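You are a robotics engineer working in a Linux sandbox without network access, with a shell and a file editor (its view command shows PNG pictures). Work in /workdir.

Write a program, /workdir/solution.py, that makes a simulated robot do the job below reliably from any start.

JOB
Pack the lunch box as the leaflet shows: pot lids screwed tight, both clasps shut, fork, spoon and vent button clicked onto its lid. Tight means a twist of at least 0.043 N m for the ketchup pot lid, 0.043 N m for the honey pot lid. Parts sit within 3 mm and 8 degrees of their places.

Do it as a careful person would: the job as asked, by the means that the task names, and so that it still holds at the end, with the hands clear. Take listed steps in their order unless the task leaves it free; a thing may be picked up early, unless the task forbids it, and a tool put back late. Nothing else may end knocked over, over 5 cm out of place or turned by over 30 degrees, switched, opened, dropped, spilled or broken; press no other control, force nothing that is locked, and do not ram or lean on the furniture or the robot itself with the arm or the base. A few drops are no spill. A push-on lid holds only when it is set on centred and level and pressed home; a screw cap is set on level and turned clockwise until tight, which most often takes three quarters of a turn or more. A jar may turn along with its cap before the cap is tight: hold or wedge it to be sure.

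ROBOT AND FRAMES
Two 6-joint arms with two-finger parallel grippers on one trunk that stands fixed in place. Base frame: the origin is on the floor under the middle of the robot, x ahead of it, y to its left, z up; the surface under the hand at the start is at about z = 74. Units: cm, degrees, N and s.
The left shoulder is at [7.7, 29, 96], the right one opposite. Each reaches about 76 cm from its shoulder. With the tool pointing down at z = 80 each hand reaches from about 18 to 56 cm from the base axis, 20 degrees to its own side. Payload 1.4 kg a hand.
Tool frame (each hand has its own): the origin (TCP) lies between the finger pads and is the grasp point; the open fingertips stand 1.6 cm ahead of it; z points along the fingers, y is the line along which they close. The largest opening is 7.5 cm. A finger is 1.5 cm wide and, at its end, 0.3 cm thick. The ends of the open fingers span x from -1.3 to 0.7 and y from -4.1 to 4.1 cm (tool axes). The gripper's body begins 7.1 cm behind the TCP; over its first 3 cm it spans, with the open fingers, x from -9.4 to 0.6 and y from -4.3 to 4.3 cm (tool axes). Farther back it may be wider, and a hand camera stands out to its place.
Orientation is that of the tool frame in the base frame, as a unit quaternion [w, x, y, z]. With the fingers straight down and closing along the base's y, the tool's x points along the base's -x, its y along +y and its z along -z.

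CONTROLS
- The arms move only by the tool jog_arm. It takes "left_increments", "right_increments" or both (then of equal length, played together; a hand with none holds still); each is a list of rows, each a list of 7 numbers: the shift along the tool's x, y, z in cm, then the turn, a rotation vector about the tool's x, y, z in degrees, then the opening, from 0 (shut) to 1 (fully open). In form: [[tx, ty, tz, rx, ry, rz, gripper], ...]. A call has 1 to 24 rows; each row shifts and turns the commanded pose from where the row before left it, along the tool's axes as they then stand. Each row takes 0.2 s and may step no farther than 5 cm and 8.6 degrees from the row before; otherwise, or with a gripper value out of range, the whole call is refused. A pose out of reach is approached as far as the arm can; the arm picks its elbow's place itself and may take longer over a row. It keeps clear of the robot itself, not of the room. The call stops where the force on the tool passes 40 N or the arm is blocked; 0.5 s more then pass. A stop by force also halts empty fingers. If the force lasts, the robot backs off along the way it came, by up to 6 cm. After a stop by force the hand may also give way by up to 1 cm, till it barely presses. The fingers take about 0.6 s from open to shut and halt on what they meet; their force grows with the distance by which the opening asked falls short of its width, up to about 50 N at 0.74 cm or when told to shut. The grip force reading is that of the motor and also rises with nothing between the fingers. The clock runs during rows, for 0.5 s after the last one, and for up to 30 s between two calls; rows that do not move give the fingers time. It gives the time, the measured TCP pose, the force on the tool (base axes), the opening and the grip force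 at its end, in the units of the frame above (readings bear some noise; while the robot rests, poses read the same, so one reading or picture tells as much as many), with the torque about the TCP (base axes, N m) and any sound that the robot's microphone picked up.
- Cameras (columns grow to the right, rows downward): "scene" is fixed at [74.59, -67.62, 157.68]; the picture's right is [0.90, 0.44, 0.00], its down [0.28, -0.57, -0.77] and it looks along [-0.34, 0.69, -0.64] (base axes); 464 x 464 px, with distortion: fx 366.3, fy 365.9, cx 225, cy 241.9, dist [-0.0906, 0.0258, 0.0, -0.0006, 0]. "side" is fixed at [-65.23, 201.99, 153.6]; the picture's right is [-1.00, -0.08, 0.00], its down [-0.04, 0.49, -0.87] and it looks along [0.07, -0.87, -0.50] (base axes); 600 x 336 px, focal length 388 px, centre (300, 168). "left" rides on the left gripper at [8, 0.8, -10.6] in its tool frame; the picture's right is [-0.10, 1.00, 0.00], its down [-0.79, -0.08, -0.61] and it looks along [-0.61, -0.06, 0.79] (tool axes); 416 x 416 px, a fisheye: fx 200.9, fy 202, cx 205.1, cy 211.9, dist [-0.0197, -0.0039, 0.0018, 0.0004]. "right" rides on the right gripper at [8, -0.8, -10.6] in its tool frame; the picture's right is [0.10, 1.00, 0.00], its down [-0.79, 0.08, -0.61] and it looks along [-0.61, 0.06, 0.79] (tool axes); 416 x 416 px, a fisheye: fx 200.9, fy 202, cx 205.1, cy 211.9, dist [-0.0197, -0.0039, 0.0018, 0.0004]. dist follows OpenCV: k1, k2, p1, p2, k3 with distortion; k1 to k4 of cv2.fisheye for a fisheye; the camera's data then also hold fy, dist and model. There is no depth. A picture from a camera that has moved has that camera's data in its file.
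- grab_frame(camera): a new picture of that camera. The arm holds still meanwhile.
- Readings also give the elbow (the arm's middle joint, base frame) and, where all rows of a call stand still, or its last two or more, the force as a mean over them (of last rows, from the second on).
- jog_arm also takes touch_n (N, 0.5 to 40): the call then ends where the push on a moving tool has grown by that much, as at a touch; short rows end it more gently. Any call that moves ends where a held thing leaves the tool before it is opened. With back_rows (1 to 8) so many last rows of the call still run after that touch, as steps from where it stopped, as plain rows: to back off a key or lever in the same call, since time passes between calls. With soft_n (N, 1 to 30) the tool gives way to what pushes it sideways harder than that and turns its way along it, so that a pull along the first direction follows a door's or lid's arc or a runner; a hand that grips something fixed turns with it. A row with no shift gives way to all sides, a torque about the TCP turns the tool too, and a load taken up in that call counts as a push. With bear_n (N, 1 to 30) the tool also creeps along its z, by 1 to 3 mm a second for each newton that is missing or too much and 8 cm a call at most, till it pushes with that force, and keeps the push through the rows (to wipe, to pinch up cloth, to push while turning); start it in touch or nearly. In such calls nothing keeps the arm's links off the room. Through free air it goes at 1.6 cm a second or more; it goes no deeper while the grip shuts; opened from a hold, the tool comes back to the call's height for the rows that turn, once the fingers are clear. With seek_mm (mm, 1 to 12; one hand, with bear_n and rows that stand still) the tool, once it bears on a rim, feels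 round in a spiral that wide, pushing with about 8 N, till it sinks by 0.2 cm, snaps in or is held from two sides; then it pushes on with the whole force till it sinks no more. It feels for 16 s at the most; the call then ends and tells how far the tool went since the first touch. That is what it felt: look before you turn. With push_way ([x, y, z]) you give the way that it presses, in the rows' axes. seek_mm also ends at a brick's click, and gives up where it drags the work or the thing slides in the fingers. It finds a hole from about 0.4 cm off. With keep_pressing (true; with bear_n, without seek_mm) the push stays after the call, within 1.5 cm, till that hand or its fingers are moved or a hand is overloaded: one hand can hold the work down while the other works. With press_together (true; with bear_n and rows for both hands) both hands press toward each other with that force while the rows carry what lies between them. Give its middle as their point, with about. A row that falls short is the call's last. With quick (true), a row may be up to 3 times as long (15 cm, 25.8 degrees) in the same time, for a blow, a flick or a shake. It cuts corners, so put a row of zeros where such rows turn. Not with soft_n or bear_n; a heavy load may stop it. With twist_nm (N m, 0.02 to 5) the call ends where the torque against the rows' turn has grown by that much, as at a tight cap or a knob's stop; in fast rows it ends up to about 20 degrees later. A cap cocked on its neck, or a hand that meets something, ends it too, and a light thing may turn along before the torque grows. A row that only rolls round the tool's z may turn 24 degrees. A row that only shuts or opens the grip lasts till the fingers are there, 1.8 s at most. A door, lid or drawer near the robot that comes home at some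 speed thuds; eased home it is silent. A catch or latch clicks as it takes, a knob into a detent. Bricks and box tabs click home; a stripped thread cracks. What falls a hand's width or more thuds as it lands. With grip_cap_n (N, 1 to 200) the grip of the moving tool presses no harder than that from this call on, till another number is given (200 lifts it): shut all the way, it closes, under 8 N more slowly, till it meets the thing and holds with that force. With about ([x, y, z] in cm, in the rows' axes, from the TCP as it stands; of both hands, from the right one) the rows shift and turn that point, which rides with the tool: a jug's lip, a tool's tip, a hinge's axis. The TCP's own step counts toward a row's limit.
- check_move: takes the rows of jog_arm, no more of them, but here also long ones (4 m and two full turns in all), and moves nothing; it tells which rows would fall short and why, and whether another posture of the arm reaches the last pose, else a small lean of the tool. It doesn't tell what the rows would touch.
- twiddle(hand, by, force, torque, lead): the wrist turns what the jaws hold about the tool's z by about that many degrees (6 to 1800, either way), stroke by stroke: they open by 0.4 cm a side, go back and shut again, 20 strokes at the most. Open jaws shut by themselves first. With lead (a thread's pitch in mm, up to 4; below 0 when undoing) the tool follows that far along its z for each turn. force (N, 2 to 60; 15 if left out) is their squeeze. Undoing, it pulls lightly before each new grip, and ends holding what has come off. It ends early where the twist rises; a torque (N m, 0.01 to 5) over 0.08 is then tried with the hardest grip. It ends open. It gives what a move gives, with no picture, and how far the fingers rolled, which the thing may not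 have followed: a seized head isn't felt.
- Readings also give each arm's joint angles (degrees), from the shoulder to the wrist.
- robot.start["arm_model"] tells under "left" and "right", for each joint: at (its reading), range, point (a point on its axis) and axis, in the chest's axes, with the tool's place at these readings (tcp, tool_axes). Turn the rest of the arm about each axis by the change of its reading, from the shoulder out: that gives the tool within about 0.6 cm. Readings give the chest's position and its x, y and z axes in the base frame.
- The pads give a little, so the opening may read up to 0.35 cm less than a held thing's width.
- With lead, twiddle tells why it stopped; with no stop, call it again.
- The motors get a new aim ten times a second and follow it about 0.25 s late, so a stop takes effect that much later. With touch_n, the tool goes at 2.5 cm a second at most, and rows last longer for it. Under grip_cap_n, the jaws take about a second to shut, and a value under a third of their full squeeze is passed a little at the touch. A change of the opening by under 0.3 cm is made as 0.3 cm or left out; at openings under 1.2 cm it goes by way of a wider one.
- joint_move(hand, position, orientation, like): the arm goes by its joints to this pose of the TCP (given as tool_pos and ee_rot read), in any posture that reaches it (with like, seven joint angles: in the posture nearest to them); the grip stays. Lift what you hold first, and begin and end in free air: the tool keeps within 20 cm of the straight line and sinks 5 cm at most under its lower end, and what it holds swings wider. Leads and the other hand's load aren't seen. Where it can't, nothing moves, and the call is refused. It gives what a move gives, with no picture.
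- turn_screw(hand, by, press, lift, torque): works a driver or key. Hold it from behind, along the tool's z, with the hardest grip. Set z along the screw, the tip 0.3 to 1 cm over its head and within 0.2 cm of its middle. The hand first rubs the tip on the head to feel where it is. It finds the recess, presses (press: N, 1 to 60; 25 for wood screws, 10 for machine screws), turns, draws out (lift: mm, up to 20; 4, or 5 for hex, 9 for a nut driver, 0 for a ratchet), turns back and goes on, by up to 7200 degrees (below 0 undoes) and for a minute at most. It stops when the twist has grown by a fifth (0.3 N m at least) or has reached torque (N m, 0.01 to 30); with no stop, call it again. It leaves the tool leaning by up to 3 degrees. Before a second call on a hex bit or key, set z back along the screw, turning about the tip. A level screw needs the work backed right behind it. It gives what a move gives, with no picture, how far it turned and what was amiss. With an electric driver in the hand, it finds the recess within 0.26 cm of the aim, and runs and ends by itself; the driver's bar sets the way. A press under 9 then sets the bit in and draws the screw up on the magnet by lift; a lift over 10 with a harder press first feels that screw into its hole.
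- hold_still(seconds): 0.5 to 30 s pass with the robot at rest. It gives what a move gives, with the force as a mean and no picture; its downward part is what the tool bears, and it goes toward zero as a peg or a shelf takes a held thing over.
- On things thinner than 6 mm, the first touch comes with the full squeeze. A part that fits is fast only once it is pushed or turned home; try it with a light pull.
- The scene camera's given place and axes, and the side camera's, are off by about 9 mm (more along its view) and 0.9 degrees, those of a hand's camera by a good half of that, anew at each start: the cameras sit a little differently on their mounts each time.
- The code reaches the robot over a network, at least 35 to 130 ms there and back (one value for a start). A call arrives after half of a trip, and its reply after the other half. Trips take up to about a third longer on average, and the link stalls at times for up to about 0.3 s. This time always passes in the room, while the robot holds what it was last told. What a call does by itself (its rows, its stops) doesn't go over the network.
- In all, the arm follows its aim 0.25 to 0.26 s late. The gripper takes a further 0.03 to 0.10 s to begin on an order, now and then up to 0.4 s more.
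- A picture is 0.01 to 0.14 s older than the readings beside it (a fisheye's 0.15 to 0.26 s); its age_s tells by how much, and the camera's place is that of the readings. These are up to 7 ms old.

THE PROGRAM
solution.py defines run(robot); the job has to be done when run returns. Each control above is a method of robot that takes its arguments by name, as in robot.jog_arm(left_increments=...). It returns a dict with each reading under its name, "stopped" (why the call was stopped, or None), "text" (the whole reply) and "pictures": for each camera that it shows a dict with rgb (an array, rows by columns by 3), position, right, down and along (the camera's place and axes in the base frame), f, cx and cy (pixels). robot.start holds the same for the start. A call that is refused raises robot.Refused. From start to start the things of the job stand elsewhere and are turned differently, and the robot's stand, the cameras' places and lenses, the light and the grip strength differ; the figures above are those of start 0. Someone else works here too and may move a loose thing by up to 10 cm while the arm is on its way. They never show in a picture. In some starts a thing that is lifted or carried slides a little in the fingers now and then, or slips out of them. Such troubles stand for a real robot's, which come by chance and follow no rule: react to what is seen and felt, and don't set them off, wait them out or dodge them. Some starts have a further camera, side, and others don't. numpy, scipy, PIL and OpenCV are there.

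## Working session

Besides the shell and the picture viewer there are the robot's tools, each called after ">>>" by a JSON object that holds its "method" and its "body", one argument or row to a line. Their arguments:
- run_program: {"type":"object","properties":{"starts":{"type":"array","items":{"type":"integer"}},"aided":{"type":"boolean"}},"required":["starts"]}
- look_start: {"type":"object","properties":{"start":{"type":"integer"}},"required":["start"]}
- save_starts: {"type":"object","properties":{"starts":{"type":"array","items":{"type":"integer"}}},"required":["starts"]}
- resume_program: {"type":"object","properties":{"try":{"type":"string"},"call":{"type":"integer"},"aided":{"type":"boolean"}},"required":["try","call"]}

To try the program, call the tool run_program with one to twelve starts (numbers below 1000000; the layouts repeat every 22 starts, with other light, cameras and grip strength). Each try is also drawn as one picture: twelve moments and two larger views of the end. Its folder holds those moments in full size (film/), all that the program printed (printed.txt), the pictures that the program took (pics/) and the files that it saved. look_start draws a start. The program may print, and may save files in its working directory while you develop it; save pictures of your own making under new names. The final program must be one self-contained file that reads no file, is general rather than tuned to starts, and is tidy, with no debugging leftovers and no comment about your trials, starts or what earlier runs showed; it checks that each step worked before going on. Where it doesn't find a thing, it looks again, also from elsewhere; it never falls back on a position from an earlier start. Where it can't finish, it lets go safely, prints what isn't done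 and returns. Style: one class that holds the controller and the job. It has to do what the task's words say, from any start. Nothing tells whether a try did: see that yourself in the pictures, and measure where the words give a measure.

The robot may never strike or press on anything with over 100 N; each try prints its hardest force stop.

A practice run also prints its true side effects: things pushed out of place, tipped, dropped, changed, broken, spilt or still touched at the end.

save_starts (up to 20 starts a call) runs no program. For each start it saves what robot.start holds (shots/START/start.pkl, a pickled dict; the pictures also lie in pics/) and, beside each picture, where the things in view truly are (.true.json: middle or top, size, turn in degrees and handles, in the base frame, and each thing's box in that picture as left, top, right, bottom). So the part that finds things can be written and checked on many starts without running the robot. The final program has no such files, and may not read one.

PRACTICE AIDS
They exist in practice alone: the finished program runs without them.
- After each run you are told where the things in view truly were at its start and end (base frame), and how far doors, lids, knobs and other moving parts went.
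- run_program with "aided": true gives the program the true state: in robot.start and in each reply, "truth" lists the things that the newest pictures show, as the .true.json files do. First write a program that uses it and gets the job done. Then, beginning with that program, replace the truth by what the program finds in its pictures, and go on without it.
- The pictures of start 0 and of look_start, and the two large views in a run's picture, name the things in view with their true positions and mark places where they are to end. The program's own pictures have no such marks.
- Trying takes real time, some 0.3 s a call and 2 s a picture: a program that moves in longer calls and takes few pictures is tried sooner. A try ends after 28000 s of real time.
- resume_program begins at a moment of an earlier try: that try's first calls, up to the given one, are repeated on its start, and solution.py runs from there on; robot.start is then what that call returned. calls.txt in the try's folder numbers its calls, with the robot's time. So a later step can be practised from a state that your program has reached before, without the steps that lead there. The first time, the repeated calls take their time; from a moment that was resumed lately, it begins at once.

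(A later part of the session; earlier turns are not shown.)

```bash
cd /workdir && cat src/c_parts.py src/i_plan.py
```

```text
# ---------------------------------------------------------------- the gripper

CAMERA_AT = np.array([8.0, 0.8, -10.6])
MOUNT_SPREAD = np.array([0.4, 0.4, 0.5, 0.3, 0.3, 0.3])
POSE_NOISE = np.array([0.04, 0.04, 0.04, 0.12, 0.12, 0.12])
WIDEST, TIP, STRIDE = 7.5, 1.6, 0.31
FINGER_TIP = [(0.65, 0, TIP), (0.65, 0.27, TIP), (-0.38, 0, TIP), (-0.38, 0.15, TIP)]
FINGER_KINK = [(0.65, 0, -1.04), (0.65, 0.72, -1.04), (-1.2, 0, 0.93), (-1.2, 0.15, 0.93)]
FINGER_ROOT = [(0.65, 0.28, -5), (0.65, 2.34, -5), (-6.35, 0.28, -5), (-6.35, 0.5, -5)]
FINGER_BASE = [(x, y, z) for x in (0.9, -8) for y in (0.2, 3.1) for z in (-4.7, -7)]
HAND_BALLS = np.array([(7.9, 0, -11.9, 1.9), (-3.2, 0, -5.85, 6.3), (-6.6, 0, -7.4, 6.2), (-2, 0, -0.3, 4.2),
                       (-2.6, 0, -20.2, 4.7)])  # middles and radii
PALM = solid(slab((10.4, 9.4, 10), (-4.2, 0, -11.3)), alike="dark")


def nominal_mount(hand):
    """The hand camera's pose in the tool frame, as built."""
    s = SIDE[hand]
    return pose(CAMERA_AT * (1, s, 1), rot((90 + 5.6 * s) * Z) @ rot(-37.75 * X))


@lru_cache(maxsize=200)
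def gripper(width):
    parts = ((FINGER_TIP + FINGER_KINK, "dark"), (FINGER_KINK + FINGER_ROOT, "dark"), (FINGER_BASE, None))
    return [solid((np.array(points) + (0, width / 2 + 0.01, 0)) * (1, s, 1), colour, "dark")
            for s in (1, -1) for points, colour in parts] + [PALM]


@lru_cache(maxsize=200)
def gripper_points(width):
    """Points on the fingers' backs, the hand's body and its camera."""
    z = np.linspace(TIP, -5, 15)
    thickness, back = np.interp(z, (-5, -1.04, TIP), (2.34, 0.72, 0.27)), np.interp(z, (-5, 0.93, TIP), (-7.2, -1.2, -0.38))
    finger = np.concatenate([np.c_[x, side * thickness, z] for side, count in ((1, 5), (0, 2))
                             for x in np.linspace(back, 0.65, count)] + [np.array(FINGER_BASE) * (1, 0.8, 1)])
    finger += (0, width / 2, 0)
    body = [(x, y, -7.1) for x in np.linspace(-9.4, 0.6, 5) for y in np.linspace(-4.5, 4.5, 5)]
    camera = [(x, y, z) for x, z in ((6, -10), (8, -9.3), (10.8, -10.2)) for y in (-2.5, 0, 2.5)]
    return np.concatenate([finger, finger * (1, -1, 1), body, camera])


def pinching(point, axes):
    """The tool pose whose fingertips close on a point, the lowest of them level with it."""
    low = (np.array(FINGER_TIP + FINGER_KINK) @ axes.T)[:, 2].min()
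    middle = axes @ (-0.1, 0, 1.1)
    return pose(np.subtract(point, (*middle[:2], low)), axes)


# ---------------------------------------------------------------- the lunch box and its parts
# Each part's origin lies under its middle and its x runs lengthwise; the box's x points to the rings.

TABLE, MAT, MAT_SIZE = 74.0, 74.8, np.array([73.6, 34.1])
FLOOR, RIB_TOP = 0.4, 4.3  # the latter over the floor
HINGE, CLASP_OPEN, CLASP_SHUT = np.array([12.15, 0, 3.94]), -6.0, 90.0
LID_TOP = 1.1


def block(colour, size, corner=0.0, edge=0.0, at=(0, 0, 0), alike=None):
    return solid(slab(size, np.add(at, size[2] / 2 * Z), corner, edge), colour, alike)


def disc(colour, radius, height, edge, at=(0, 0, 0), alike=None, stretch=1.0):
    rim = [(radius - edge * (1 - np.cos(a)), edge * (1 - np.sin(a))) for a in np.radians([0, 45, 90])]
    return solid(lathe(rim + [(r, height - z) for r, z in rim], at, stretch), colour, alike)


def pot(colour, alike=None):
    return [disc(colour, 2.02, 2.75, 0.1, alike=alike), disc(colour, 1.85, 0.9, 0.1, 2.47 * Z, alike)]


def cup(colour):
    return [solid(lathe([(2.19, 0), (2.82, 2.56), (2.8, 2.6)]), colour)]


def fork_head(start, end, half, thickness, at):
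    neck = [(x, s * y, z) for x, y in ((start, 0.48), (3.2, half), (3.4, half))
            for s in (1, -1) for z in (0, thickness)]
    return [solid(np.add(neck, at), "orange")] + [
        block("orange", (end - 3.2, 0.42, thickness), at=np.add(at, (end / 2 + 1.6, k * (half - 0.21), 0)))
        for k in (-1, 0, 1)]


def clasp_frame(end, angle):
    """The frame of the clasp at one end of the box (1 or -1), raised by this angle."""
    return pose(turn=(90 - 90 * end) * Z) @ pose(HINGE, -angle * Y)


@lru_cache(maxsize=200)
def clasp(end, angle):
    return [solid(carry(clasp_frame(end, angle), slab(size, at)), "orange")
            for size, at in (((2.97, 5.92, 0.32), (1.4, 0, 0)), ((0.32, 5.92, 1.16), (2.73, 0, 0.42)))]


def prism(size, corner=0.0, at=(0, 0), wall=None):
    """An upright obstacle; with a wall's thickness it is hollow."""
    return Record(size=np.array(size), corner=corner, at=np.array([*at, 0]), wall=wall)


def kind(size, period, bodies, width, tips, squeeze, alongs=(0,), prisms=None):
    """A kind of part.  It looks the same after a turn by `period` (0 if round).  It is held over `width`
    at one of the places `alongs`, with the fingertips `tips` above its foot and a force of `squeeze` at most."""
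    corner = size[0] / 2 if period == 0 else min(size[1] / 2, 0.6)
    return Record(size=np.array(size), corner=corner, period=period, bodies=bodies, colour=bodies[0].colour, width=width,
                  tips=tips, squeeze=squeeze, alongs=alongs, prisms=prisms or [prism(size, corner)])


def toppled(upright, angle, size, period):
    """The kind that a pot makes when it has fallen over; lying, its mouth points along x."""
    T = pose(size[2] / 2 * Z, angle * Y) @ pose(-upright.size[2] / 2 * Z)
    bodies = [solid(carry(T, body.points), body.colour, body.alike) for body in upright.bodies]
    return kind(size, period, bodies, upright.width, 1.3, upright.squeeze)


ROBOT_FRONT = 16.8  # of the beam that carries the arms
ROBOT_BODY = block(None, (30, 82, 6), at=(ROBOT_FRONT - 15, 0, 80.2))
BOX_SHELL = solid(np.r_[slab((23.5, 14.97, 1), 5.1 * Z, 0.87, 0.08), slab((23.19, 14.66, 2), Z, 0.87, 0.33)], "teal")
BOX_LUGS = [block(None, (0.9, 8.2, 1.0), at=(12.1 * end, 0, 3.45)) for end in (1, -1)]
BOX_WALLS = [block(None, size, at=np.multiply(at, side)) for side in (1, -1)
             for size, at in (((23.3, 0.3, 5.6), (0, 7.33, 0)), ((0.3, 14.8, 5.6), (11.6, 0, 0)))]
BOX_RIBS = [block(None, (1.15, 0.6, 4.7), at=(x, y, 0)) for x in (-3.9, 3.9) for y in (-6.9, 6.9)]
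LID_BODIES = [
    block("green", (23.7, 15.2, 0.06), 1.0, at=(LID_TOP - 0.06) * Z),
    block("teal", (7.95, 1.31, 2.1), 0.3, 0.3, 0.75 * Z),
    disc("teal", 0.385, 0.72, 0.03, (-8.03, 0, LID_TOP)),
    disc("purple", 1.365, 0.02, 0.005, (3.62, -4.425, LID_TOP), stretch=1.525),
    *fork_head(1.4, 5.85, 1.1, 0.02, (0, 4.425, LID_TOP)),
    *[block("teal", (0.76, 0.3, 0.58), 0.06, 0.06, (x, y + side, LID_TOP))
      for x in (-4.71, 0.71) for y in (-4.425, 4.425) for side in (-0.873, 0.873)]]
LID_PLATE = block("green", (23.7, 15.2, 0.6), 1.0, at=(LID_TOP - 0.6) * Z)
BUTTON_BODIES = [solid(lathe([(1.08, 1.12), (1.04, 1.25), (0.92, 1.32)]), "white"),
                 solid(lathe([(1.04, 0), (1.06, 1.2)]), "white", "shade")]
TOMATO = solid(lathe([(1.47 * np.sin(a), 1.39 * (1 - np.cos(a))) for a in np.radians(np.arange(7.5, 180, 15))]), "red")

BOX_PRISMS = [prism((23.2, 14.67, 5.6), 0.72, wall=0.3), prism((23, 14.5, FLOOR)),
              *[prism((3.4, 8.2, 4.8), at=(13.45 * end, 0)) for end in (1, -1)],
              *[prism((1.15, 0.6, 4.7), at=(x, y)) for x in (-3.9, 3.9) for y in (-6.9, 6.9)]]
LID_PRISMS = [prism((23.7, 15.2, LID_TOP), 1.0), prism((7.95, 1.31, 2.85)), prism((0.8, 0.8, 1.8), 0.4, (-8.03, 0)),
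              *[prism((0.76, 2.05, 1.7), at=(x, y)) for x in (-4.71, 0.71) for y in (-4.425, 4.425)]]
CUP_PRISMS = [prism((5.2, 5.2, 2.6), 2.6, wall=0.42)]

KINDS = {
    "box": kind((29.5, 15.0, 5.6), 360, [BOX_SHELL], 0.7, 3.2, 30, (0, -7.8, 7.8), BOX_PRISMS),
    "rack": kind((10.4, 6.6, 1.7), 180, [block(None, (10.2, 6.2, 1.6))], 0, 0, 0),
    "divider": kind((14.2, 0.4, 4.5), 180, [block("green", (14.2, 0.4, 4.5))], 0.4, 2.4, 30, (0, -2, 2)),
    "ice pack": kind((12.5, 4.2, 1.4), 180, [block("blue", (12.5, 4.15, 1.42), 0.5, 0.45)], 4.2, 0.6, 20,
                     (0, -1.5, 1.5, -3.5, 3.5)),
    "bread": kind((9.7, 3.5, 1.65), 180, [block("yellow", (9.6, 3.48, 1.65), 0.7, 0.3)], 3.5, 0.3, 1.5),
    "purple cup": kind((5.6, 5.6, 2.6), 0, cup("purple"), 5.6, 2.0, 5, prisms=CUP_PRISMS),
    "pink cup": kind((5.6, 5.6, 2.6), 0, cup("pink"), 5.6, 2.0, 5, prisms=CUP_PRISMS),
    "cheese": kind((3.4, 3.4, 2.0), 0, [disc("cream", 1.71, 2.04, 0.38, alike="yellow")], 3.35, 1.2, 1.5),
    "tomato": kind((3.0, 3.0, 2.8), 0, [TOMATO], 2.9, 1.2, 1),
    "honey pot": kind((4.1, 4.1, 3.4), 0, pot("amber", "yellow"), 4.05, 1.6, 15),
    "ketchup pot": kind((4.1, 4.1, 3.4), 0, pot("red"), 4.05, 1.6, 15),
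    "honey pot lid": kind((4.3, 4.3, 1.2), 0, [disc("yellow", 2.14, 1.2, 0.08)], 4.3, 0.45, 24),
    "ketchup pot lid": kind((4.3, 4.3, 1.2), 0, [disc("red", 2.14, 1.2, 0.08)], 4.3, 0.45, 24),
    "box lid": kind((23.7, 15.2, 2.85), 360, LID_BODIES, 1.3, 1.45, 45, (0, -2, 2), LID_PRISMS),
    "vent button": kind((2.2, 2.2, 1.3), 0, BUTTON_BODIES, 2.1, 0.3, 30),
    "spoon": kind((11.4, 2.6, 1.1), 360, [block("purple", (7.35, 1.2, 1.12), 0.25, 0.25, -2.02 * X),
                                          disc("purple", 1.31, 0.28, 0.03, (3.64, 0, 0.03), stretch=1.56)],
                  1.2, 0.25, 35, (-2.05,)),
    "fork": kind((11.4, 2.1, 1.1), 360, [block("orange", (7.35, 1.22, 1.12), 0.25, 0.25, -2.02 * X),
                                         *fork_head(1.45, 5.65, 1.04, 0.25, 0.03 * Z)], 1.2, 0.25, 35, (-2.05,))}
POTS, POSTURES = ("honey pot", "ketchup pot"), ("", " upside down", " on its side")
KINDS.update({name + posture: toppled(KINDS[name], *how) for name in POTS
              for posture, how in zip(POSTURES[1:], ((180, (4.1, 4.1, 3.37), 0), (90, (3.4, 4.1, 4.04), 360)))})
BITES = {"bread": 3.25, "cheese": 3.08, "tomato": 2.78}  # openings that hold the soft food without a dent


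def squashed(name, opening):
    """A kind's bodies as they look between the fingers; those that are held gently are the ones that give."""
    part = KINDS[name]
    if part.squeeze > 10:
        return part.bodies
    share = min((opening + 0.12) / part.width, 1)
    return [solid(body.points * (1, share, 1), body.colour, body.alike) for body in part.bodies]


def thing(name, T, rating=0.0):
    """A thing on the table.  Once it has been put in the box, `packed` is its pose there and `fault` how badly
    it sits; `refused` lists the holds of it that the robot does not allow."""
    return Record(name=name, T=T, rating=rating, packed=None, fault=np.inf, puts=0, step=None, refused=[])


def step(name, at, way, turn=0, drop=0.0, creep=0.0, care=1.0, on=None):
    """A step of the leaflet: a part's place in the box, the way it is put there, how far over the place the
    fingers have to let go, how far along the tool's x it creeps from where it shows between them,
    and the part that it is centred on."""
    return Record(name=name, place=pose(at, turn * Z), way=way, drop=drop, creep=creep, care=care, on=on)


LID_FOOT = 5.15
STEPS = [step("divider", (-3.9, 0, FLOOR), "slot", 90, care=2),
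         step("divider", (3.9, 0, FLOOR), "slot", 90, care=2),
         step("ice pack", (-7.8, 0, FLOOR), "lay", 90, drop=1.0),
         step("bread", (-7.8, 0, FLOOR + 1.42), "lay", 90, drop=0.2, creep=0.06),
         step("bread", (-7.8, 0, FLOOR + 3.04), "lay", 90, drop=0.2, creep=0.06),
         step("purple cup", (0, -3.6, FLOOR), "lay", drop=0.2, creep=0.02),
         step("pink cup", (0, 3.6, FLOOR), "lay", drop=0.2, creep=0.02),
         step("cheese", (0, -3.6, FLOOR + 0.4), "lay", drop=0.85, creep=-0.03, on="purple cup"),
         step("tomato", (0, 3.6, FLOOR + 0.4), "lay", drop=0.4, creep=0.07, on="pink cup"),
         step("honey pot", (7.8, -3.6, FLOOR), "seat", care=1.5),
         step("ketchup pot", (7.8, 3.6, FLOOR), "seat", care=1.5),
         step("honey pot lid", (7.8, -3.6, FLOOR + 2.5), "screw", care=2, on="honey pot"),
         step("ketchup pot lid", (7.8, 3.6, FLOOR + 2.5), "screw", care=2, on="ketchup pot"),
         step("box lid", (0, 0, LID_FOOT), "cover", care=2),
         step("vent button", (-8.03, 0, LID_FOOT + LID_TOP), "click", care=2),
         step("spoon", (0.05, -4.425, LID_FOOT + LID_TOP), "click", care=2),
         step("fork", (0.05, 4.425, LID_FOOT + LID_TOP), "click", care=2)]
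TURN_STEP, HOVER, THREAD = 15, 5.0, 0.3
DITHER = 0.1 * np.array([(0, 0, 0), (0, 0, 0), (1, 1, 0), (-1, -1, 0), (1, -1, 0), (-1, 1, 0),
                         (2.5, 0, 0), (-2.5, 0, 0), (0, 2.5, 0), (0, -2.5, 0)])
PARKING, HANDING_OVER, HOPELESS = 2.5, 3.5, 100  # what one more move, or a part left out, costs in planning


@lru_cache(maxsize=None)
def holds(name):
    """The ways to hold a kind: grips (tool poses in the part's frame) with their awkwardness, the turns
    that leave the part looking the same, and the tool pose for each grip under each turn.
    Grips that are not square to the part serve only to fetch it nearer."""
    part = KINDS[name]
    frames = [(pose((along, 0, 0), flip * Z), abs(along - part.alongs[0]) / 2)
              for along in part.alongs for flip in ((0, 180) if part.period == 360 else (0,))]
    if name == "box":
        frames = [(moved(T, side * 7.33 * Y), cost) for T, cost in frames for side in (1, -1)]
    middle = pose((part.tips + 0.3) * Z)
    slants = [(roll, skew) for skew in ((0, 30, -30) if part.period and part.size[0] < 13 else (0,))
              for roll in ((0,) if name in ("box", "divider") else (0, 13, -13))]
    grips, costs, skews, square = zip(*[
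        (T @ middle @ pose(turn=skew * Z) @ pose(turn=roll * X) @ inv(middle)
         @ pinching(part.tips * Z, tool_axes(0, pitch)),
         cost + (pitch / (20 if pitch > 0 else 12)) ** 2 + abs(roll) / 4 + abs(skew) / 4, skew, roll == skew == 0)
        for roll, skew in slants for T, cost in frames
        for pitch in range(21 if skew else 0 if roll else -21, 36, 7)])
    turns = np.array([pose(turn=angle * Z) for angle in range(0, 360, part.period or TURN_STEP)])
    tools = turns @ np.array(grips)[:, None]
    spans = part.width / np.cos(np.radians(skews)) + 1.5 * np.abs(np.tan(np.radians(skews)))
    hands = np.array([gripper_points(round(span + 0.2, 1)) for span in spans])
    return Record(grips=grips, costs=np.array(costs), skews=skews, spans=spans, square=np.array(square),
                  turns=turns, tools=tools, points=carry_all(tools, hands[:, None]).astype(np.float32))


def berth(tools):
    """How far the hand stays from the space that the robot keeps free round its beam and its shoulders."""
    ahead, across, height = np.moveaxis(carry_all(tools, HAND_BALLS[:, :3]), -1, 0)
    beam = np.stack([ahead - 16.5, np.abs(across) - 43.3, height - 85.5], -1)
    shoulder = np.stack([np.hypot(ahead - 6, np.abs(across) - 30) - 5.5, height - 103], -1)
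    return (np.minimum(norm(np.maximum(beam, 0)), norm(np.maximum(shoulder, 0))) - HAND_BALLS[:, 3]).min(-1)


def own_body(view):
    """What the robot itself hides in a view."""
    return [(body, view.tool) for body in gripper(round(view.width, 1))] + [(ROBOT_BODY, np.eye(4))]


def footprint(name):
    """Points that, each widened by the kind's corner, cover its footprint."""
    half = KINDS[name].size[:2] / 2 - KINDS[name].corner
    return np.array([(x, y, 0) for x in np.linspace(-half[0], half[0], int(half[0] + 1.9))
                     for y in np.linspace(-half[1], half[1], int(half[1] + 1.9))])


def carry_all(poses, points):
    return points @ np.swapaxes(poses[..., :3, :3], -1, -2) + poses[..., None, :3, 3]


def rounded_distance(points, size, corner):
    """How far points lie outside a rounded rectangle about the origin; below zero inside it."""
    beyond = np.abs(points[..., :2]) - np.asarray(size)[:2] / 2 + corner
    return norm(np.maximum(beyond, 0)) + np.minimum(beyond.max(-1), 0) - corner


def beside(name, points):
    """How far points in a part's own frame lie beside its footprint."""
    if name == "mat":
        return rounded_distance(points, MAT_SIZE, 1.0)
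    return rounded_distance(points, KINDS[name].size, KINDS[name].corner)


@lru_cache(maxsize=None)
def sole(name):
    """Points of the face that a kind stands on."""
    grid = np.mgrid[-12:12.1:0.25, -8:8.1:0.25, :1].reshape(3, -1).T
    inside = -beside(name, grid) - {"purple cup": 0.6, "pink cup": 0.6, "tomato": 1.2}.get(name, 0.1)
    return grid[(inside >= 0) & (inside < 0.3) | (inside >= 0) & (grid % 1 == 0).all(1)]


def candidates(name, votes, angles):
    """Yields the poses at which a map shows a footprint with nothing around it, the best first."""
    half = int(norm((MAT_SIZE if name == "mat" else KINDS[name].size)[:2]) / 2 / MAP_CELL) + 7
    grid = (np.indices((2 * half + 1,) * 2).transpose(1, 2, 0) - half) * MAP_CELL
    best, headings = np.zeros(MAP_SHAPE, np.float32), np.zeros(MAP_SHAPE)
    for angle in angles:
        away = beside(name, grid @ rot(angle * Z)[:2, :2])
        inside, band = (away < 0) & (away > -2), (away > 0.2) & (away < 1.4)
        score = cv2.filter2D(votes, -1, np.float32(inside / inside.sum() - band / band.sum()))
        headings[score > best], best = angle, np.maximum(best, score)
    while best.max() > 0.12:
        cell = np.unravel_index(np.argmax(best), MAP_SHAPE)
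        yield pose((*cell_places(cell), MAT), headings[cell] * Z)
        cv2.circle(best, tuple(map(int, cell[::-1])), 10, 0, -1)


def overlaps(part, name, T):
    """Whether a thing of this kind at T would lie where the part does."""
    return min(beside(part.name, (inv(part.T) @ T)[:3, 3]), beside(name, (inv(T) @ part.T)[:3, 3])) < 0.5


def spacing(name, poses, things):
    """How far a kind's footprint stays from all the things, at one or many poses."""
    points = carry_all(poses, footprint(name))
    return np.min([beside(other, carry(inv(T), points)).min(-1) for other, T in things], 0) - KINDS[name].corner
    # ------------------------------------------------------------ planning

    def where(self, part):
        return part.T if part.packed is None else self.box.T @ part.packed

    def things(self, *but):
        """The names and poses of all known things, but for the given ones."""
        return [(part.name, self.where(part)) for part in (self.box, *self.parts)
                if not any(part is other for other in but)]

    def room(self, name, T, things):
        """For each hold of a part at T, how far the hand stays beside all that is as high as it is."""
        points = carry(T, holds(name).points)
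        room, low = np.full(points.shape[:-1], 1.5), points[..., 2] < MAT + 8.2
        points = points[low]
        beyond = self.off_mat(points) - 0.2
        least = np.where(points[:, 2] < MAT + 0.05, np.clip(beyond, 0.15, 1.5), 1.5)
        least[points[:, 2] < np.where(beyond < 0, MAT - 0.6, TABLE)] = -1
        for other, place in things:
            if beside(other, carry(inv(place), T[:3, 3])) < 14 + KINDS[name].size[0] / 3:
                local = carry(inv(place), points)
                for item in KINDS[other].prisms:
                    under = local[:, 2] < item.size[2] + 0.1
                    away = rounded_distance(local[under] - item.at, item.size, item.corner)
                    least[under] = np.minimum(least[under], np.abs(away) - item.wall / 2 if item.wall else away)
        room[low] = least
        return room.min(-1)

    def effort(self, name, poses, room=1.5, grips=slice(None)):
        """How awkward each hold of a part at one or many poses is for each arm; infinite if it cannot be.

        The axes of the result are those of the poses, then arm, grip and turn.
        """
        tools, costs = poses[..., None, None, :, :] @ holds(name).tools[grips], []
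        clear = berth(tools)
        common = 0.25 / (np.maximum(room, 0) + 0.05) - 0.16 + holds(name).costs[grips, None] / 2 \
            + (np.maximum(1.5 - clear, 0) / 1.2) ** 2
        common = np.where((np.asarray(room) > 0.1) & (clear > -1), common, np.inf)
        for arm in self.arms:
            low, high = (rough_joints(arm.hand, tools + np.outer((0, 0, lift, 0), (0, 0, 0, 1)), self.errors(arm))
                         for lift in (0, HOVER))
            cost = (np.maximum(65 - high[..., 2], 0) / 20) ** 2 + (np.maximum(np.abs(low[..., 5]) - 70, 0) / 40) ** 2 \
                + (low[..., 5] / 200) ** 2
            costs.append(np.where(allowed(low, 4) & allowed(high, 4), cost + common, np.inf))
        return np.stack(costs, -3)

    def seating(self, step, boxes, room):
        """The effort of putting a step's part in its place, for one or many poses of the box."""
        square = holds(step.name).square
        effort = np.full((*boxes.shape[:-2], 2, *room.shape), np.inf)
        effort[..., square, :] = step.care * self.effort(step.name, boxes @ moved(step.place, step.drop * Z),
                                                         room[square], square)
        if step.way == "screw":  # the hand needs play to turn it clockwise
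            return np.max([np.roll(effort, k, -1) for k in range(4)], 0)
        return effort

    def seat_room(self, step):
        packed = [(other.name, self.box.T @ other.place) for other in STEPS[:[id(s) for s in STEPS].index(id(step))]
                  if not (step.way == "screw" and other.name == step.on)]
        return self.room(step.name, self.box.T @ moved(step.place, step.drop * Z), [("box", self.box.T)] + packed)

    def taking(self, part):
        """The effort of each hold of a part where it lies, and the room that the hand has there."""
        room = self.room(part.name, self.where(part), self.things(part))
        effort = self.effort(part.name, self.where(part), room if part.packed is None else room - 0.15)
        for hold in part.refused:
            effort[hold] = np.inf
        return effort, room

    def plan(self, part, putting):
        """The easiest way for one arm to take a part and put it down, given the effort of the latter."""
        taking, room = self.taking(part)
        costs = taking.min(-1) + putting.min(-1)
        arm, grip = np.unravel_index(np.argmin(costs), costs.shape)
        take, put = np.argmin(taking[arm, grip]), np.argmin(putting[arm, grip])
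        return Record(cost=costs[arm, grip], arm=self.arms[arm], side=arm, grip=grip, take=take, put=put, room=room[grip, take])

    def spot(self, part, step, box, keep_clear=(), patience=np.inf):
        """A free place on the mat where a part can be set down and from which it can go into the box.

        The latter counts for no more than `patience`.
        """
        name, kind = part.name, KINDS[part.name]
        things = self.things(part) + list(keep_clear)
        taking = self.taking(part)[0].min(-1)
        seating = self.seating(step, box, self.seat_room(step)).min(-1)
        poses = np.array([pose(turn=turn * Z) for turn in range(0, kind.period or 1, 30)])
        places = np.array([pose((x, y, 0)) for x in np.arange(-35, 36, 1.25) for y in np.arange(-15, 16, 1.25)])
        poses = (self.mat @ places[:, None] @ poses).reshape(-1, 4, 4)
        base = footprint(name) * (0.65 if kind.size[0] > 11 else 1)
        poses = poses[self.off_mat(carry_all(poses, base)).max(-1) < -0.8 - min(kind.corner, 1.5)]
        space = np.minimum(spacing(name, poses, things), 4)
        poses, crowding = poses[space > 0.6], 3 / space[space > 0.6] ** 2
        best = Record(cost=np.inf)
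        if not len(poses):
            return best

        def cost(effort, grips=slice(None)):
            there, onward = ((end[:, grips] + effort.min(-1)).min((-2, -1)) for end in (taking, seating))
            return there + np.minimum(onward, patience)
        few = np.unique([np.argsort(end)[:, :4] for end in (taking, seating)])
        costs = crowding + np.concatenate([cost(self.effort(name, batch, grips=few), few)
                                           for batch in np.array_split(poses, len(poses) // 200 + 1)])
        for rank, k in enumerate(np.argsort(costs)[:100]):
            if costs[k] < best.cost - 0.2 and (rank < 25 or best.cost == np.inf):
                effort = self.effort(name, poses[k], self.room(name, poses[k], things))
                if cost(effort) + crowding[k] < best.cost:
                    best = Record(cost=cost(effort) + crowding[k], T=poses[k], effort=effort)
        return best

    def choose(self, step):
        """The part for a step, the place it has to go by if one hand cannot do it all, and the effort."""
        seating = self.seating(step, self.box.T, self.seat_room(step))
        part = min((part for part in self.named(step.name) if part.step is None or part.step is step),
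                   key=lambda part: (part.step is None, self.plan(part, seating).cost))
        cost = self.plan(part, seating).cost
        if cost > 2 * seating.min() + (3 if part.packed is None else 15):
            spot = self.spot(part, step, self.box.T)
            if spot.cost + 2 < cost:
                return part, spot, spot.cost + HANDING_OVER
        return part, None, cost

    def parking(self, goal):
        """Yields each part that is in the box's way, the long ones first, with a place for it."""
        for part in sorted(self.loose(), key=lambda part: -KINDS[part.name].size[0]):
            if self.in_the_way(part, goal[None])[0]:
                step = next(step for step in STEPS if step.name == part.name)
                yield part, self.spot(part, step, goal, self.sweep(goal), 8)

    def rehearse(self, goal):
        """The effort of the whole job with the box at this place, by going through it in thought."""
        box, parts = self.box, self.parts
        self.box, self.parts = Record(**vars(box)), [Record(**vars(part)) for part in parts]
        total = 0.0
        for part, spot in self.parking(goal):
            total += min(spot.cost, HOPELESS) + PARKING
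            part.T = getattr(spot, "T", part.T)
        self.box.T = goal
        for step in self.steps:
            part, _, cost = self.choose(step)
            total += min(cost, HOPELESS)
            part.step, part.packed = step, step.place
        self.box, self.parts = box, parts
        return total

    def sweep(self, goal):
        return [("box", between(self.box.T, goal, part)) for part in np.linspace(0, 1, 6)]

    def in_the_way(self, part, goals, margin=1.0):
        """Whether a part is in the box's way to each of the goals, or would then be close beside it."""
        shares = np.linspace(0, 1, 5)[:, None, None, None]
        poses = shares * goals + (1 - shares) * self.box.T
        space = spacing("box", poses, [(part.name, part.T)])
        return (space.min(0) < np.minimum(space[0] - 0.3, margin)) | (space[-1] < np.minimum(space[0] - 0.3, 1.8 * margin))

    def workplace(self):
        """Where the box is best packed: in easy reach, with few parts to be moved aside or handed over."""
        square = 90 * np.sign(heading(self.box.T))
        goals = np.array([pose((x, y, MAT), (square + turn) * Z) for x in np.arange(40, 53, 1.5)
                          for y in np.arange(-12, 13, 2) for turn in (-24, -12, 0, 12, 24)])
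        goals = goals[self.off_mat(carry_all(goals, footprint("box") * (0.8, 1, 1))).max(-1) < -1.2]
        for part in self.loose():
            if part.name in ("rack", "divider"):
                goals = goals[~self.in_the_way(part, goals)]
        goals = np.concatenate([goals, [self.box.T]])
        costs = sum(PARKING * (3 if part.name == "box lid" else 1) * self.in_the_way(part, goals) for part in self.loose())
        taking = self.taking(self.box)[0].min(-1)
        costs = costs + np.r_[(taking + self.effort("box", goals[:-1]).min(-1)).min((1, 2)) / 2 + PARKING, 0]
        waiting = [part for part in self.parts if part.packed is None or part.step is self.steps[0]]
        for step in self.steps:
            part = waiting.pop([part.name for part in waiting].index(step.name))
            taking, room = self.taking(part)[0].min(-1), self.seat_room(step)
            seating = np.concatenate([self.seating(step, batch, room).min(-1) for batch in np.array_split(goals, 6)])
            handed = min(taking.min(), 20) + seating.min((1, 2)) + HANDING_OVER * (3 if part.name == "box lid" else 1)
            costs = costs + np.minimum(np.minimum((taking + seating).min((1, 2)), handed), HOPELESS)
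        trials = []
        while len(trials) < 10 and costs.min() < min([np.inf] + [total - 12 for total, _ in trials]):
            goal = goals[np.argmin(costs)]
            trials.append((self.rehearse(goal), goal))
            self.note("workplace", goal[:2, 3], heading(goal), costs.min(), trials[-1][0])
            costs[norm((goals - goal)[:, :2, 3]) + 14 * norm((goals - goal)[:, :2, 0]) < 4] = np.inf
        return min(trials, key=lambda trial: trial[0])[1]
```

```bash
cd /workdir && cat src/f_views.py src/g_survey.py src/h_find.py t_up.py
```

```text
    def over(self, arm, point, turn=0.0, pitch=0.0):
        """Tool axes above a point, turned and pitched from the way the arm reaches out to it."""
        return tool_axes(np.degrees(np.arctan2(point[1] - 30 * SIDE[arm.hand], point[0] - 6)) + turn, pitch)

    def within_reach(self, arm, T, elbow=26):
        """T, drawn back toward the shoulder as far as the arm needs."""
        inward = unit(np.r_[(6, 30 * SIDE[arm.hand]) - T[:2, 3], 0])
        for back in np.arange(0, 40, 1.0):
            q = self.joints(arm, moved(T, back * inward), 2)
            if q is not None and q[2] > elbow:
                return moved(T, back * inward)
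        raise RuntimeError("a place is out of reach")

    def vantage(self, arm, point, distance, turn=0.0, pitch=10.0):
        """A tool pose from which the camera sees the point clear of the fingers."""
        axes = self.over(arm, point, turn, pitch)
        return self.within_reach(arm, pose(point - axes @ (CAMERA_AT + distance * unit(Z - 0.25 * X)), axes), 45)

    def home(self, arm):
        return pose((25, 38 * SIDE[arm.hand], 99), tool_axes(0, 0))

    def retire(self, arm):
        if not arm.home:
            self.travel(arm, self.home(arm))
            arm.home = True

    def use(self, arm):
        """Clears the table of the other arm."""
        self.retire(self.arms[arm is self.arms[0]])
        arm.home = False
    # ------------------------------------------------------------ the first survey

    def balance(self, arm, views):
        """Takes the camera's colour cast out of its pictures, and finds its mount."""
        mean = np.mean([view.picture["rgb"][view.valid].mean(0) for view in views], 0)
        arm.gains = np.array([0.98, 1.0, 0.885]) * mean[1] / mean
        for view in views:
            view.gains = np.float32(arm.gains)
        self.fit_mount(arm, views)
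        for view in views:
            self.placed(view)

    def spot_box(self, views):
        """The box's rough pose, up to a half turn; None if it does not show."""
        teal = mapper(views, MAT + 3)(lambda view: tint(view, "teal")) > 0.5
        patch = largest_patch(cv2.morphologyEx(np.uint8(teal), cv2.MORPH_OPEN, np.ones((9, 9))))
        return pose((*patch[0], MAT), patch[1] * Z) if patch and patch[2] > 18 and patch[3] > 10 else None

    def loosen_box(self, shift=3.0, turn=6.0):
        """Forgets exactly where the box stands."""
        self.doubt[-6:] = self.doubt[:, -6:] = 0
        self.doubt[-6:, -6:] = np.diag([shift, shift, 0.02, 0.05, 0.05, turn]) ** 2

    def sight_box(self, view):
        """Fits the box in a view and learns from it; gives its pose as seen from there, or None."""
        spread = self.box_doubt(self.placed(view))[1]
        view.blockers += [(body, self.where(lid)) for lid in self.named("box lid") for body in [LID_PLATE]
                          if lid.packed is not None and not self.lid_on]
        sights, start = [(view, self.box_bodies() + self.lid_on)], self.box.T
        unsure = np.sqrt(np.diag(spread)[:2])
        if norm(unsure) > 1.5:
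            shares = np.linspace(-1, 1, 3 if unsure.max() < 7 else 7)
            trials = [fit(sights, moved(start, (i * unsure[0], j * unsure[1], 0)), spread, (24, 16, 10, 6, 3), start)
                      for i in shares for j in shares]
            start = max(trials, key=lambda found: found.support * found.count).T
        reaches = (16, 12, 8, 6, 4, 3, 2, 2) if norm(unsure) > 0.5 else (5, 3, 2, 2)
        found = fit(sights, start, spread, reaches, self.box.T)
        view.support = found.support, found.count  #D
        far = norm(unsure) > 1.5 or norm(gap(found.T, self.box.T)[:2]) > 1
        if found.support < (0.6 if far else 0.44) or found.count < 40:
            hidden = norm(unsure) < 0.5 and found.length <= 140
            return self.box.T if hidden else None
        from_tool = inv(view.tool) @ found.T
        self.learn(view, found)
        return self.placed(view).tool @ from_tool

    def box_bodies(self):
        return [BOX_SHELL] + BOX_LUGS + clasp(1, self.clasps[1]) + clasp(-1, self.clasps[-1])

    def calibrate(self, views):
        """Learns the arms' errors from views of the box, the nearest first."""
        views = sorted(views, key=lambda view: norm(view.T[:3, 3] - self.box.T[:3, 3]))
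        self.state = np.r_[ERRORS_MEAN.ravel(), ERRORS_MEAN.ravel()]
        for shift in (4.0, 1.0):
            self.doubt = np.diag(np.r_[ERRORS_SPREAD.ravel(), ERRORS_SPREAD.ravel(), np.ones(6)] ** 2)
            self.loosen_box(shift)
            missed = [view for view in views if self.sight_box(view) is None]
            missed = [view for view in missed if self.sight_box(view) is None]
        for view in views:
            self.placed(view)
        return len(missed) < len(views) / 3

    def box_moved(self, views):
        """Whether some view shows the box elsewhere than the others; the more surveys it takes, the more leniently."""
        fits = [fit([(self.placed(view), self.box_bodies())], self.box.T, self.box_doubt(view)[1], (5, 3, 2, 2)) for view in views]
        self.note("agree", *["%d/%d" % (found.support * 100, found.length) for found in fits])
        return any(found.length > 60 and found.support < 0.6 - 0.13 * self.surveys for found in fits)

    def overview(self, arm):
        """Pictures of the table from high over the arm's side of it."""
        side, views = SIDE[arm.hand], []
        for x, y, turn, pitch in ((34, 40, -10, 0), (51, 43, -15, 14), (54, 28, 0, 18), (47, 10, 0, 14), (35, 10, 10, 0)):
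            place = (x, y * side, 97)
            self.glide(arm, self.within_reach(arm, pose(place, self.over(arm, place, turn * side, pitch)), 45))
            views.append(self.look(arm))
        return views

    def circle_box(self, arm):
        """Pictures of the box from postures as different as may be."""
        views = []
        for distance, turn, pitch in ((25, -45, 20), (21, 10, 24), (28, 60, 8), (23, -5, 2)):
            T = self.vantage(arm, self.box.T[:3, 3] + 3 * Z, distance, turn * SIDE[arm.hand], pitch)
            self.glide(arm, self.within_reach(arm, moved(T, max(86 - T[2, 3], 0) * Z), 45))
            views.append(self.look(arm))
        return views

    def sweep_mat(self, arm):
        """Pictures of the arm's half of the mat from nearer by, from other places each time."""
        views, side = [], SIDE[arm.hand]
        shift = (0, 5, -5)[self.sweeps // 2 % 3]
        self.sweeps += 1
        for along, ahead in ((37, 9), (21, 9), (5, 9), (5, -9), (21, -9), (37, -9)):
            point = self.mat[:3, 3] + rot((heading(self.mat) - 90) * Z) @ (ahead, side * (along + shift), 1)
            T = self.vantage(arm, point, 22, 4 * shift * side, 4 + 0.7 * max(point[0] - 38, 0))
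            T = moved(T, (max(ROBOT_FRONT + 6 - T[0, 3], 0), 0, max(87 - T[2, 3], 0)))
            self.glide(arm, self.within_reach(arm, T, 45))
            views.append(self.look(arm))
        self.glide(arm, self.home(arm))
        return views

    def survey(self):
        """Calibrates both arms and finds the mat, the box and the parts."""
        self.send(*[self.route(arm, [self.home(arm)], 4.5) for arm in self.arms])
        wide, near, spots = [], [], []
        self.surveys += 1
        for arm in self.arms[::-1]:
            views = self.overview(arm)
            self.balance(arm, views)
            wide += views
            self.box.T = self.spot_box(views)
            if self.box.T is None:
                raise LookupError("the box is not to be seen")
            spots.append(self.box.T[:3, 3])
            near += self.circle_box(arm)
            self.glide(arm, self.home(arm))
        self.box.T = pose(np.mean(spots, 0), self.box.T[:3, :3])
        if not self.calibrate(wide + near) or self.box_moved(wide + near):
            raise LookupError("the pictures of the box do not agree")
        self.find_mat(wide + near)
        if self.ring_end(wide + near) < 0:
            self.box.T = self.box.T @ pose(turn=180 * Z)
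        near = self.sweep_mat(self.arms[0]) + self.sweep_mat(self.arms[1])
        if self.box_moved(near):
            raise LookupError("the box has been moved")
        parts = [thing(step.name, None) for step in STEPS]
        missing = self.search(parts, wide + near)
        if missing:
            raise LookupError("not to be seen: " + ", ".join(part.name for part in missing))
        first, second = (part.T for part in parts if part.name == "divider")
        self.parts = parts + [thing("rack", pose((*(first + second)[:2, 3] / 2, MAT), heading(first) * Z))]

    def look_again(self):
        """Finds the box and the loose parts anew, after something has moved."""
        views = []
        for arm in self.arms:
            views += self.overview(arm) + self.sweep_mat(arm)
        nearest = sorted(views, key=lambda view: norm(view.T[:3, 3] - self.box.T[:3, 3]))[:4]
        spot = self.spot_box(views) if self.sight_box(nearest[0]) is None else None
        if spot is not None:
            self.box.T = pose(spot[:3, 3], (heading(self.box.T) + wrapped(heading(spot) - heading(self.box.T), 180)) * Z)
            self.loosen_box()
        for view in nearest:
            self.seen_box(view)
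        for part in self.search([part for part in self.loose() if part.name != "rack"], views):
            self.note("missing", part.name, part.T[:3, 3])
            local = inv(self.box.T) @ part.T
            if part.step and beside("box", local[:3, 3]) < 0:
                part.packed = pose((*local[:2, 3], part.step.place[2, 3]), heading(local) * Z)

    def named(self, name):
        return [part for part in self.parts if part.name == name]

    def loose(self):
        return [part for part in self.parts if part.packed is None]
    # ------------------------------------------------------------ finding the parts

    def find_mat(self, views):
        def beige(view):
            red, green, blue = channels(view)
            warmth = (red - blue) / (green + 1)
            return np.where((np.abs(warmth - 0.08) < 0.24) & (red > 0.85 * green), ramp(warmth, 0.0, 0.15), 0.5)
        self.mat = next(candidates("mat", mapper(views, MAT)(beige), np.arange(78, 102, 0.5)), None)
        if self.mat is None:
            raise LookupError("the mat is not to be seen")

    def off_mat(self, points):
        return beside("mat", carry(inv(self.mat), points))

    def ring_end(self, views):
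        """Above zero if the rings lie toward the box's x, below zero if they lie the other way."""
        angles = np.radians(np.arange(0, 360, 10))
        circle = np.c_[np.cos(angles), np.sin(angles), 0 * angles]
        total = 0.0
        for view in views:
            eye = view.T[:3, 3]
            walls = [(body, self.box.T) for body in BOX_WALLS] + view.blockers
            for end in (1, -1):
                rings = carry(self.box.T, [np.concatenate([circle * radius + (7.8 * end, side, 0.6) for side in (3.6, -3.6)])
                                           for radius in np.arange(1.7, 2.9, 0.1)])
                pixels = project(view, rings)
                free = np.min([entry(body, T, eye, unit(rings[6] - eye)) for body, T in walls], 0) > norm(rings[6] - eye)
                shade = np.log(sample(channels(view)[1], pixels) + 5)
                ridge = np.minimum(np.abs(np.diff(shade, 2, 0)).sum(0), 0.6)[free & in_picture(view, pixels[6])]
                total += end * ridge.mean() if len(ridge) > 20 else 0
        return total

    def rests(self, name, T):
        """The poses in which a part may lie at T, flat or leaning on the mat's edge, and how unsure each is."""
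        level = pose((*T[:2, 3], 0), heading(T) * Z)
        if name == "divider":
            return [(moved(level, (MAT + 0.5) * Z), np.array([1, 1, 0.15, 0.5, 0.5, 8]))]
        points, planes = carry(level, sole(name)), []
        outside = self.off_mat(points)
        rows = np.c_[np.ones(len(points)), (points - level[:3, 3])[:, :2]]
        for edge in (0, 0.8, -0.8):
            ground = np.where(outside < edge, MAT, TABLE)
            plane = ground[0] * X if np.ptp(ground) == 0 else linprog(X, -rows, -ground, bounds=(None, None)).x
            if all(norm((plane - other) * (1, 8, 8)) > 0.5 for other in planes):
                planes.append(plane)
        return [(pose((*T[:2, 3], z), rot(np.degrees([dy, -dx, 0])) @ level[:3, :3]),
                 np.array([1, 1, 0.2, 5, 5, 8] if np.hypot(dx, dy) > 0.01 else [1, 1, 0.1, 0.5, 0.5, 8]))
                for z, dx, dy in planes if np.hypot(dx, dy) < 0.7] or [(moved(level, MAT * Z), np.array([1, 1, 0.4, 5, 5, 8]))]

    def fit_lying(self, name, T, views, reaches):
        """Fits a part that lies near T, in whichever way of resting suits the pictures best."""
        sights = [(view, KINDS[name].bodies) for view in views]
        prior, spread = self.rests(name, T)[0]
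        T = fit(sights, T, spread + (0, 0, 0.1, 0, 0, 0), reaches, prior).T
        found = max((fit(sights, prior, spread, (5, 3, 2, 2), bloom=BLOOM) for prior, spread in self.rests(name, T)), key=rating)
        found.T[2, 3] += max(TABLE - carry(found.T, sole(name))[:, 2].min(), 0)
        return found

    def showing(self, views, point, count):
        """The nearest views in which nothing known hides the point."""
        def shows(view):
            way = point - view.T[:3, 3]
            return in_picture(view, project(view, point[None]))[0] and all(
                entry(body, T, view.T[:3, 3], unit(way)[None])[0] > norm(way) for body, T in view.blockers)
        return sorted(filter(shows, views), key=lambda view: norm(point - view.T[:3, 3]))[:count]

    def examine(self, name, T, views):
        """Fits a kind near T in several views, and rates how much it looks the part."""
        bodies = KINDS[name].bodies
        views = self.showing(views, carry(T, KINDS[name].size[2] * 0.7 * Z), 6)
        if len(views) < 2:
            return thing(name, T)
        T = self.fit_lying(name, T, views, (10, 7, 5, 3)).T
        ratings = [rating(fit([(view, bodies)], T, (0.12, 0.12, 0.05, 0.5, 0.5, 0.5), (3, 2))) for view in views]
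        afloat = max(min(abs(T[2, 3] - prior[2, 3]) for prior, _ in self.rests(name, T)) - 0.2, 0)
        return thing(name, T, np.mean(ratings) / (1 + (afloat / 0.7) ** 2))

    def sightings(self, names, views, known):
        """All that may be a part of one of these names, apart from the known things."""
        level, found = None, []
        for name in sorted(set(names), key=lambda name: KINDS[name].size[2]):
            kind = KINDS[name]
            if level != round(0.7 * kind.size[2]):
                level = round(0.7 * kind.size[2])
                average = mapper(views, MAT + level)
            votes = average(lambda view: tint(view, kind.colour))
            others = [other for other in known if (name, other.name) != ("divider", "rack")]
            places = [T for T in candidates(name, votes, range(0, 180 if kind.period else 1, 5))
                      if self.off_mat(T[:3, 3]) < 16 and not any(overlaps(other, name, T) for other in others)]
            found += [self.examine(name, self.rests(name, T)[0][0] @ pose(turn=turn * Z), views)
                      for T in places[:12 if kind.colour in ("yellow", "cream", "amber") else 3 + 2 * names.count(name)]
                      for turn in ((0, 180) if kind.period == 360 else (0,))]
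        return found

    def search(self, parts, views):
        """Finds the parts outside the box, for choice where they were or near there; gives the missing ones."""
        for view in views:
            self.placed(view).blockers.append((BOX_SHELL, self.box.T))
        known, wanted, found = [self.box] + self.named("rack"), [], []
        for part in parts:
            if part.T is not None:
                found.append(self.examine(part.name, part.T, views))
                if found[-1].rating > 0.6 and norm(gap(found[-1].T, part.T)[:2]) < 2:
                    part.T = found.pop().T
                    known.append(part)
                    continue
            wanted.append(part)
        spots = []
        for seen in sorted(found + self.sightings([part.name for part in wanted], views, known), key=lambda seen: -seen.rating):
            spot = next((spot for spot in spots if overlaps(next(iter(spot.values())), seen.name, seen.T)), None)
            if spot is None:
                spots.append({seen.name: seen})
            else:
                spot.setdefault(seen.name, seen)

        def likelihood(part, spot):
            seen = spot.get(part.name)
            if seen is None or part.T is None:
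                return seen.rating if seen else 0
            return seen.rating * (0.8 - 0.3 * ramp(norm(gap(seen.T, part.T)[:2]), 12, 25))
        ratings = np.reshape([likelihood(part, spot) for part in wanted for spot in spots], (len(wanted), len(spots)))
        ratings[ratings < 0.27] = 0
        matches = {i: k for i, k in zip(*linear_sum_assignment(-ratings)) if ratings[i, k]}
        for i, k in matches.items():
            self.note("found", wanted[i].name, spots[k][wanted[i].name].T[:3, 3], spots[k][wanted[i].name].rating)
            wanted[i].T, wanted[i].refused = spots[k][wanted[i].name].T, []
        return [part for i, part in enumerate(wanted) if i not in matches]
from dev2 import *
import glob
def rim_shows(view,T):
    angles=np.radians(np.arange(0,360,10)); circle=np.c_[np.cos(angles),np.sin(angles),0*angles]
    rings=carry(T,np.array([circle*r+3.35*Z for r in (1.25,1.4,1.6,1.7,1.8)]))
    shade=np.log(sample(channels(view)[1],project(view,rings))+8)
    return np.median(shade[2:].max(0)-shade[:2].max(0))
p=LunchPacker.__new__(LunchPacker); R={}
for run in ['057_start62','053_start34']+[d[5:] for d in sorted(glob.glob('runs/05[67]_*'))]:
    f=open(f'runs/{run}/views.pkl','rb')
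    while True:
        try: d=pickle.load(f)
        except EOFError: break
        if not(d['part'] and d['part'][0] in POTS and 'locate' in d['line']): continue
        name,T=d['part']; d['pic']['rgb']=cv2.imdecode(d['pic']['rgb'],1); v=make_view(d['pic'],d['T'],d['gains']); v.blockers=[(b,d['tool']) for b in gripper(round(d['width'],1))]
        sp=np.array([1,1,.1,.5,.5,8]) if lean(T)<3 else np.array([1,1,.2,3,3,8])
        F=[fit([(v,KINDS[name+k].bodies)],T,sp,(10,7,5,3,2,2),bloom=BLOOM) for k in POSTURES[:2]]
        S=max((fit([(v,KINDS[name+POSTURES[2]].bodies)],T@pose(turn=a*Z),sp+(0,0,0,0,0,12),(16,12,8,5,3,2,2),bloom=BLOOM) for a in range(0,360,30)),key=rating)
        odd=(run,d['n']) in(('057_start62',934),('053_start34',698))
        row=[rating(F[0]),rating(F[1]),rating(S),rim_shows(v,F[0].T),rim_shows(v,F[1].T)]
        if odd: print(run,d['n'],np.round(row,2))
        else: R.setdefault(name,[]).append(row)
for k,v in R.items():
    v=np.array(v); print(k,len(v),'min',v.min(0).round(2),'med',np.median(v,0).round(2),'max',v.max(0).round(2),'up-side min',np.sort(v[:,0]-v[:,2])[:4].round(2),'up-down',np.sort(v[:,0]-v[:,1])[:4].round(2),'rim',np.sort(v[:,3])[:5].round(2))
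```

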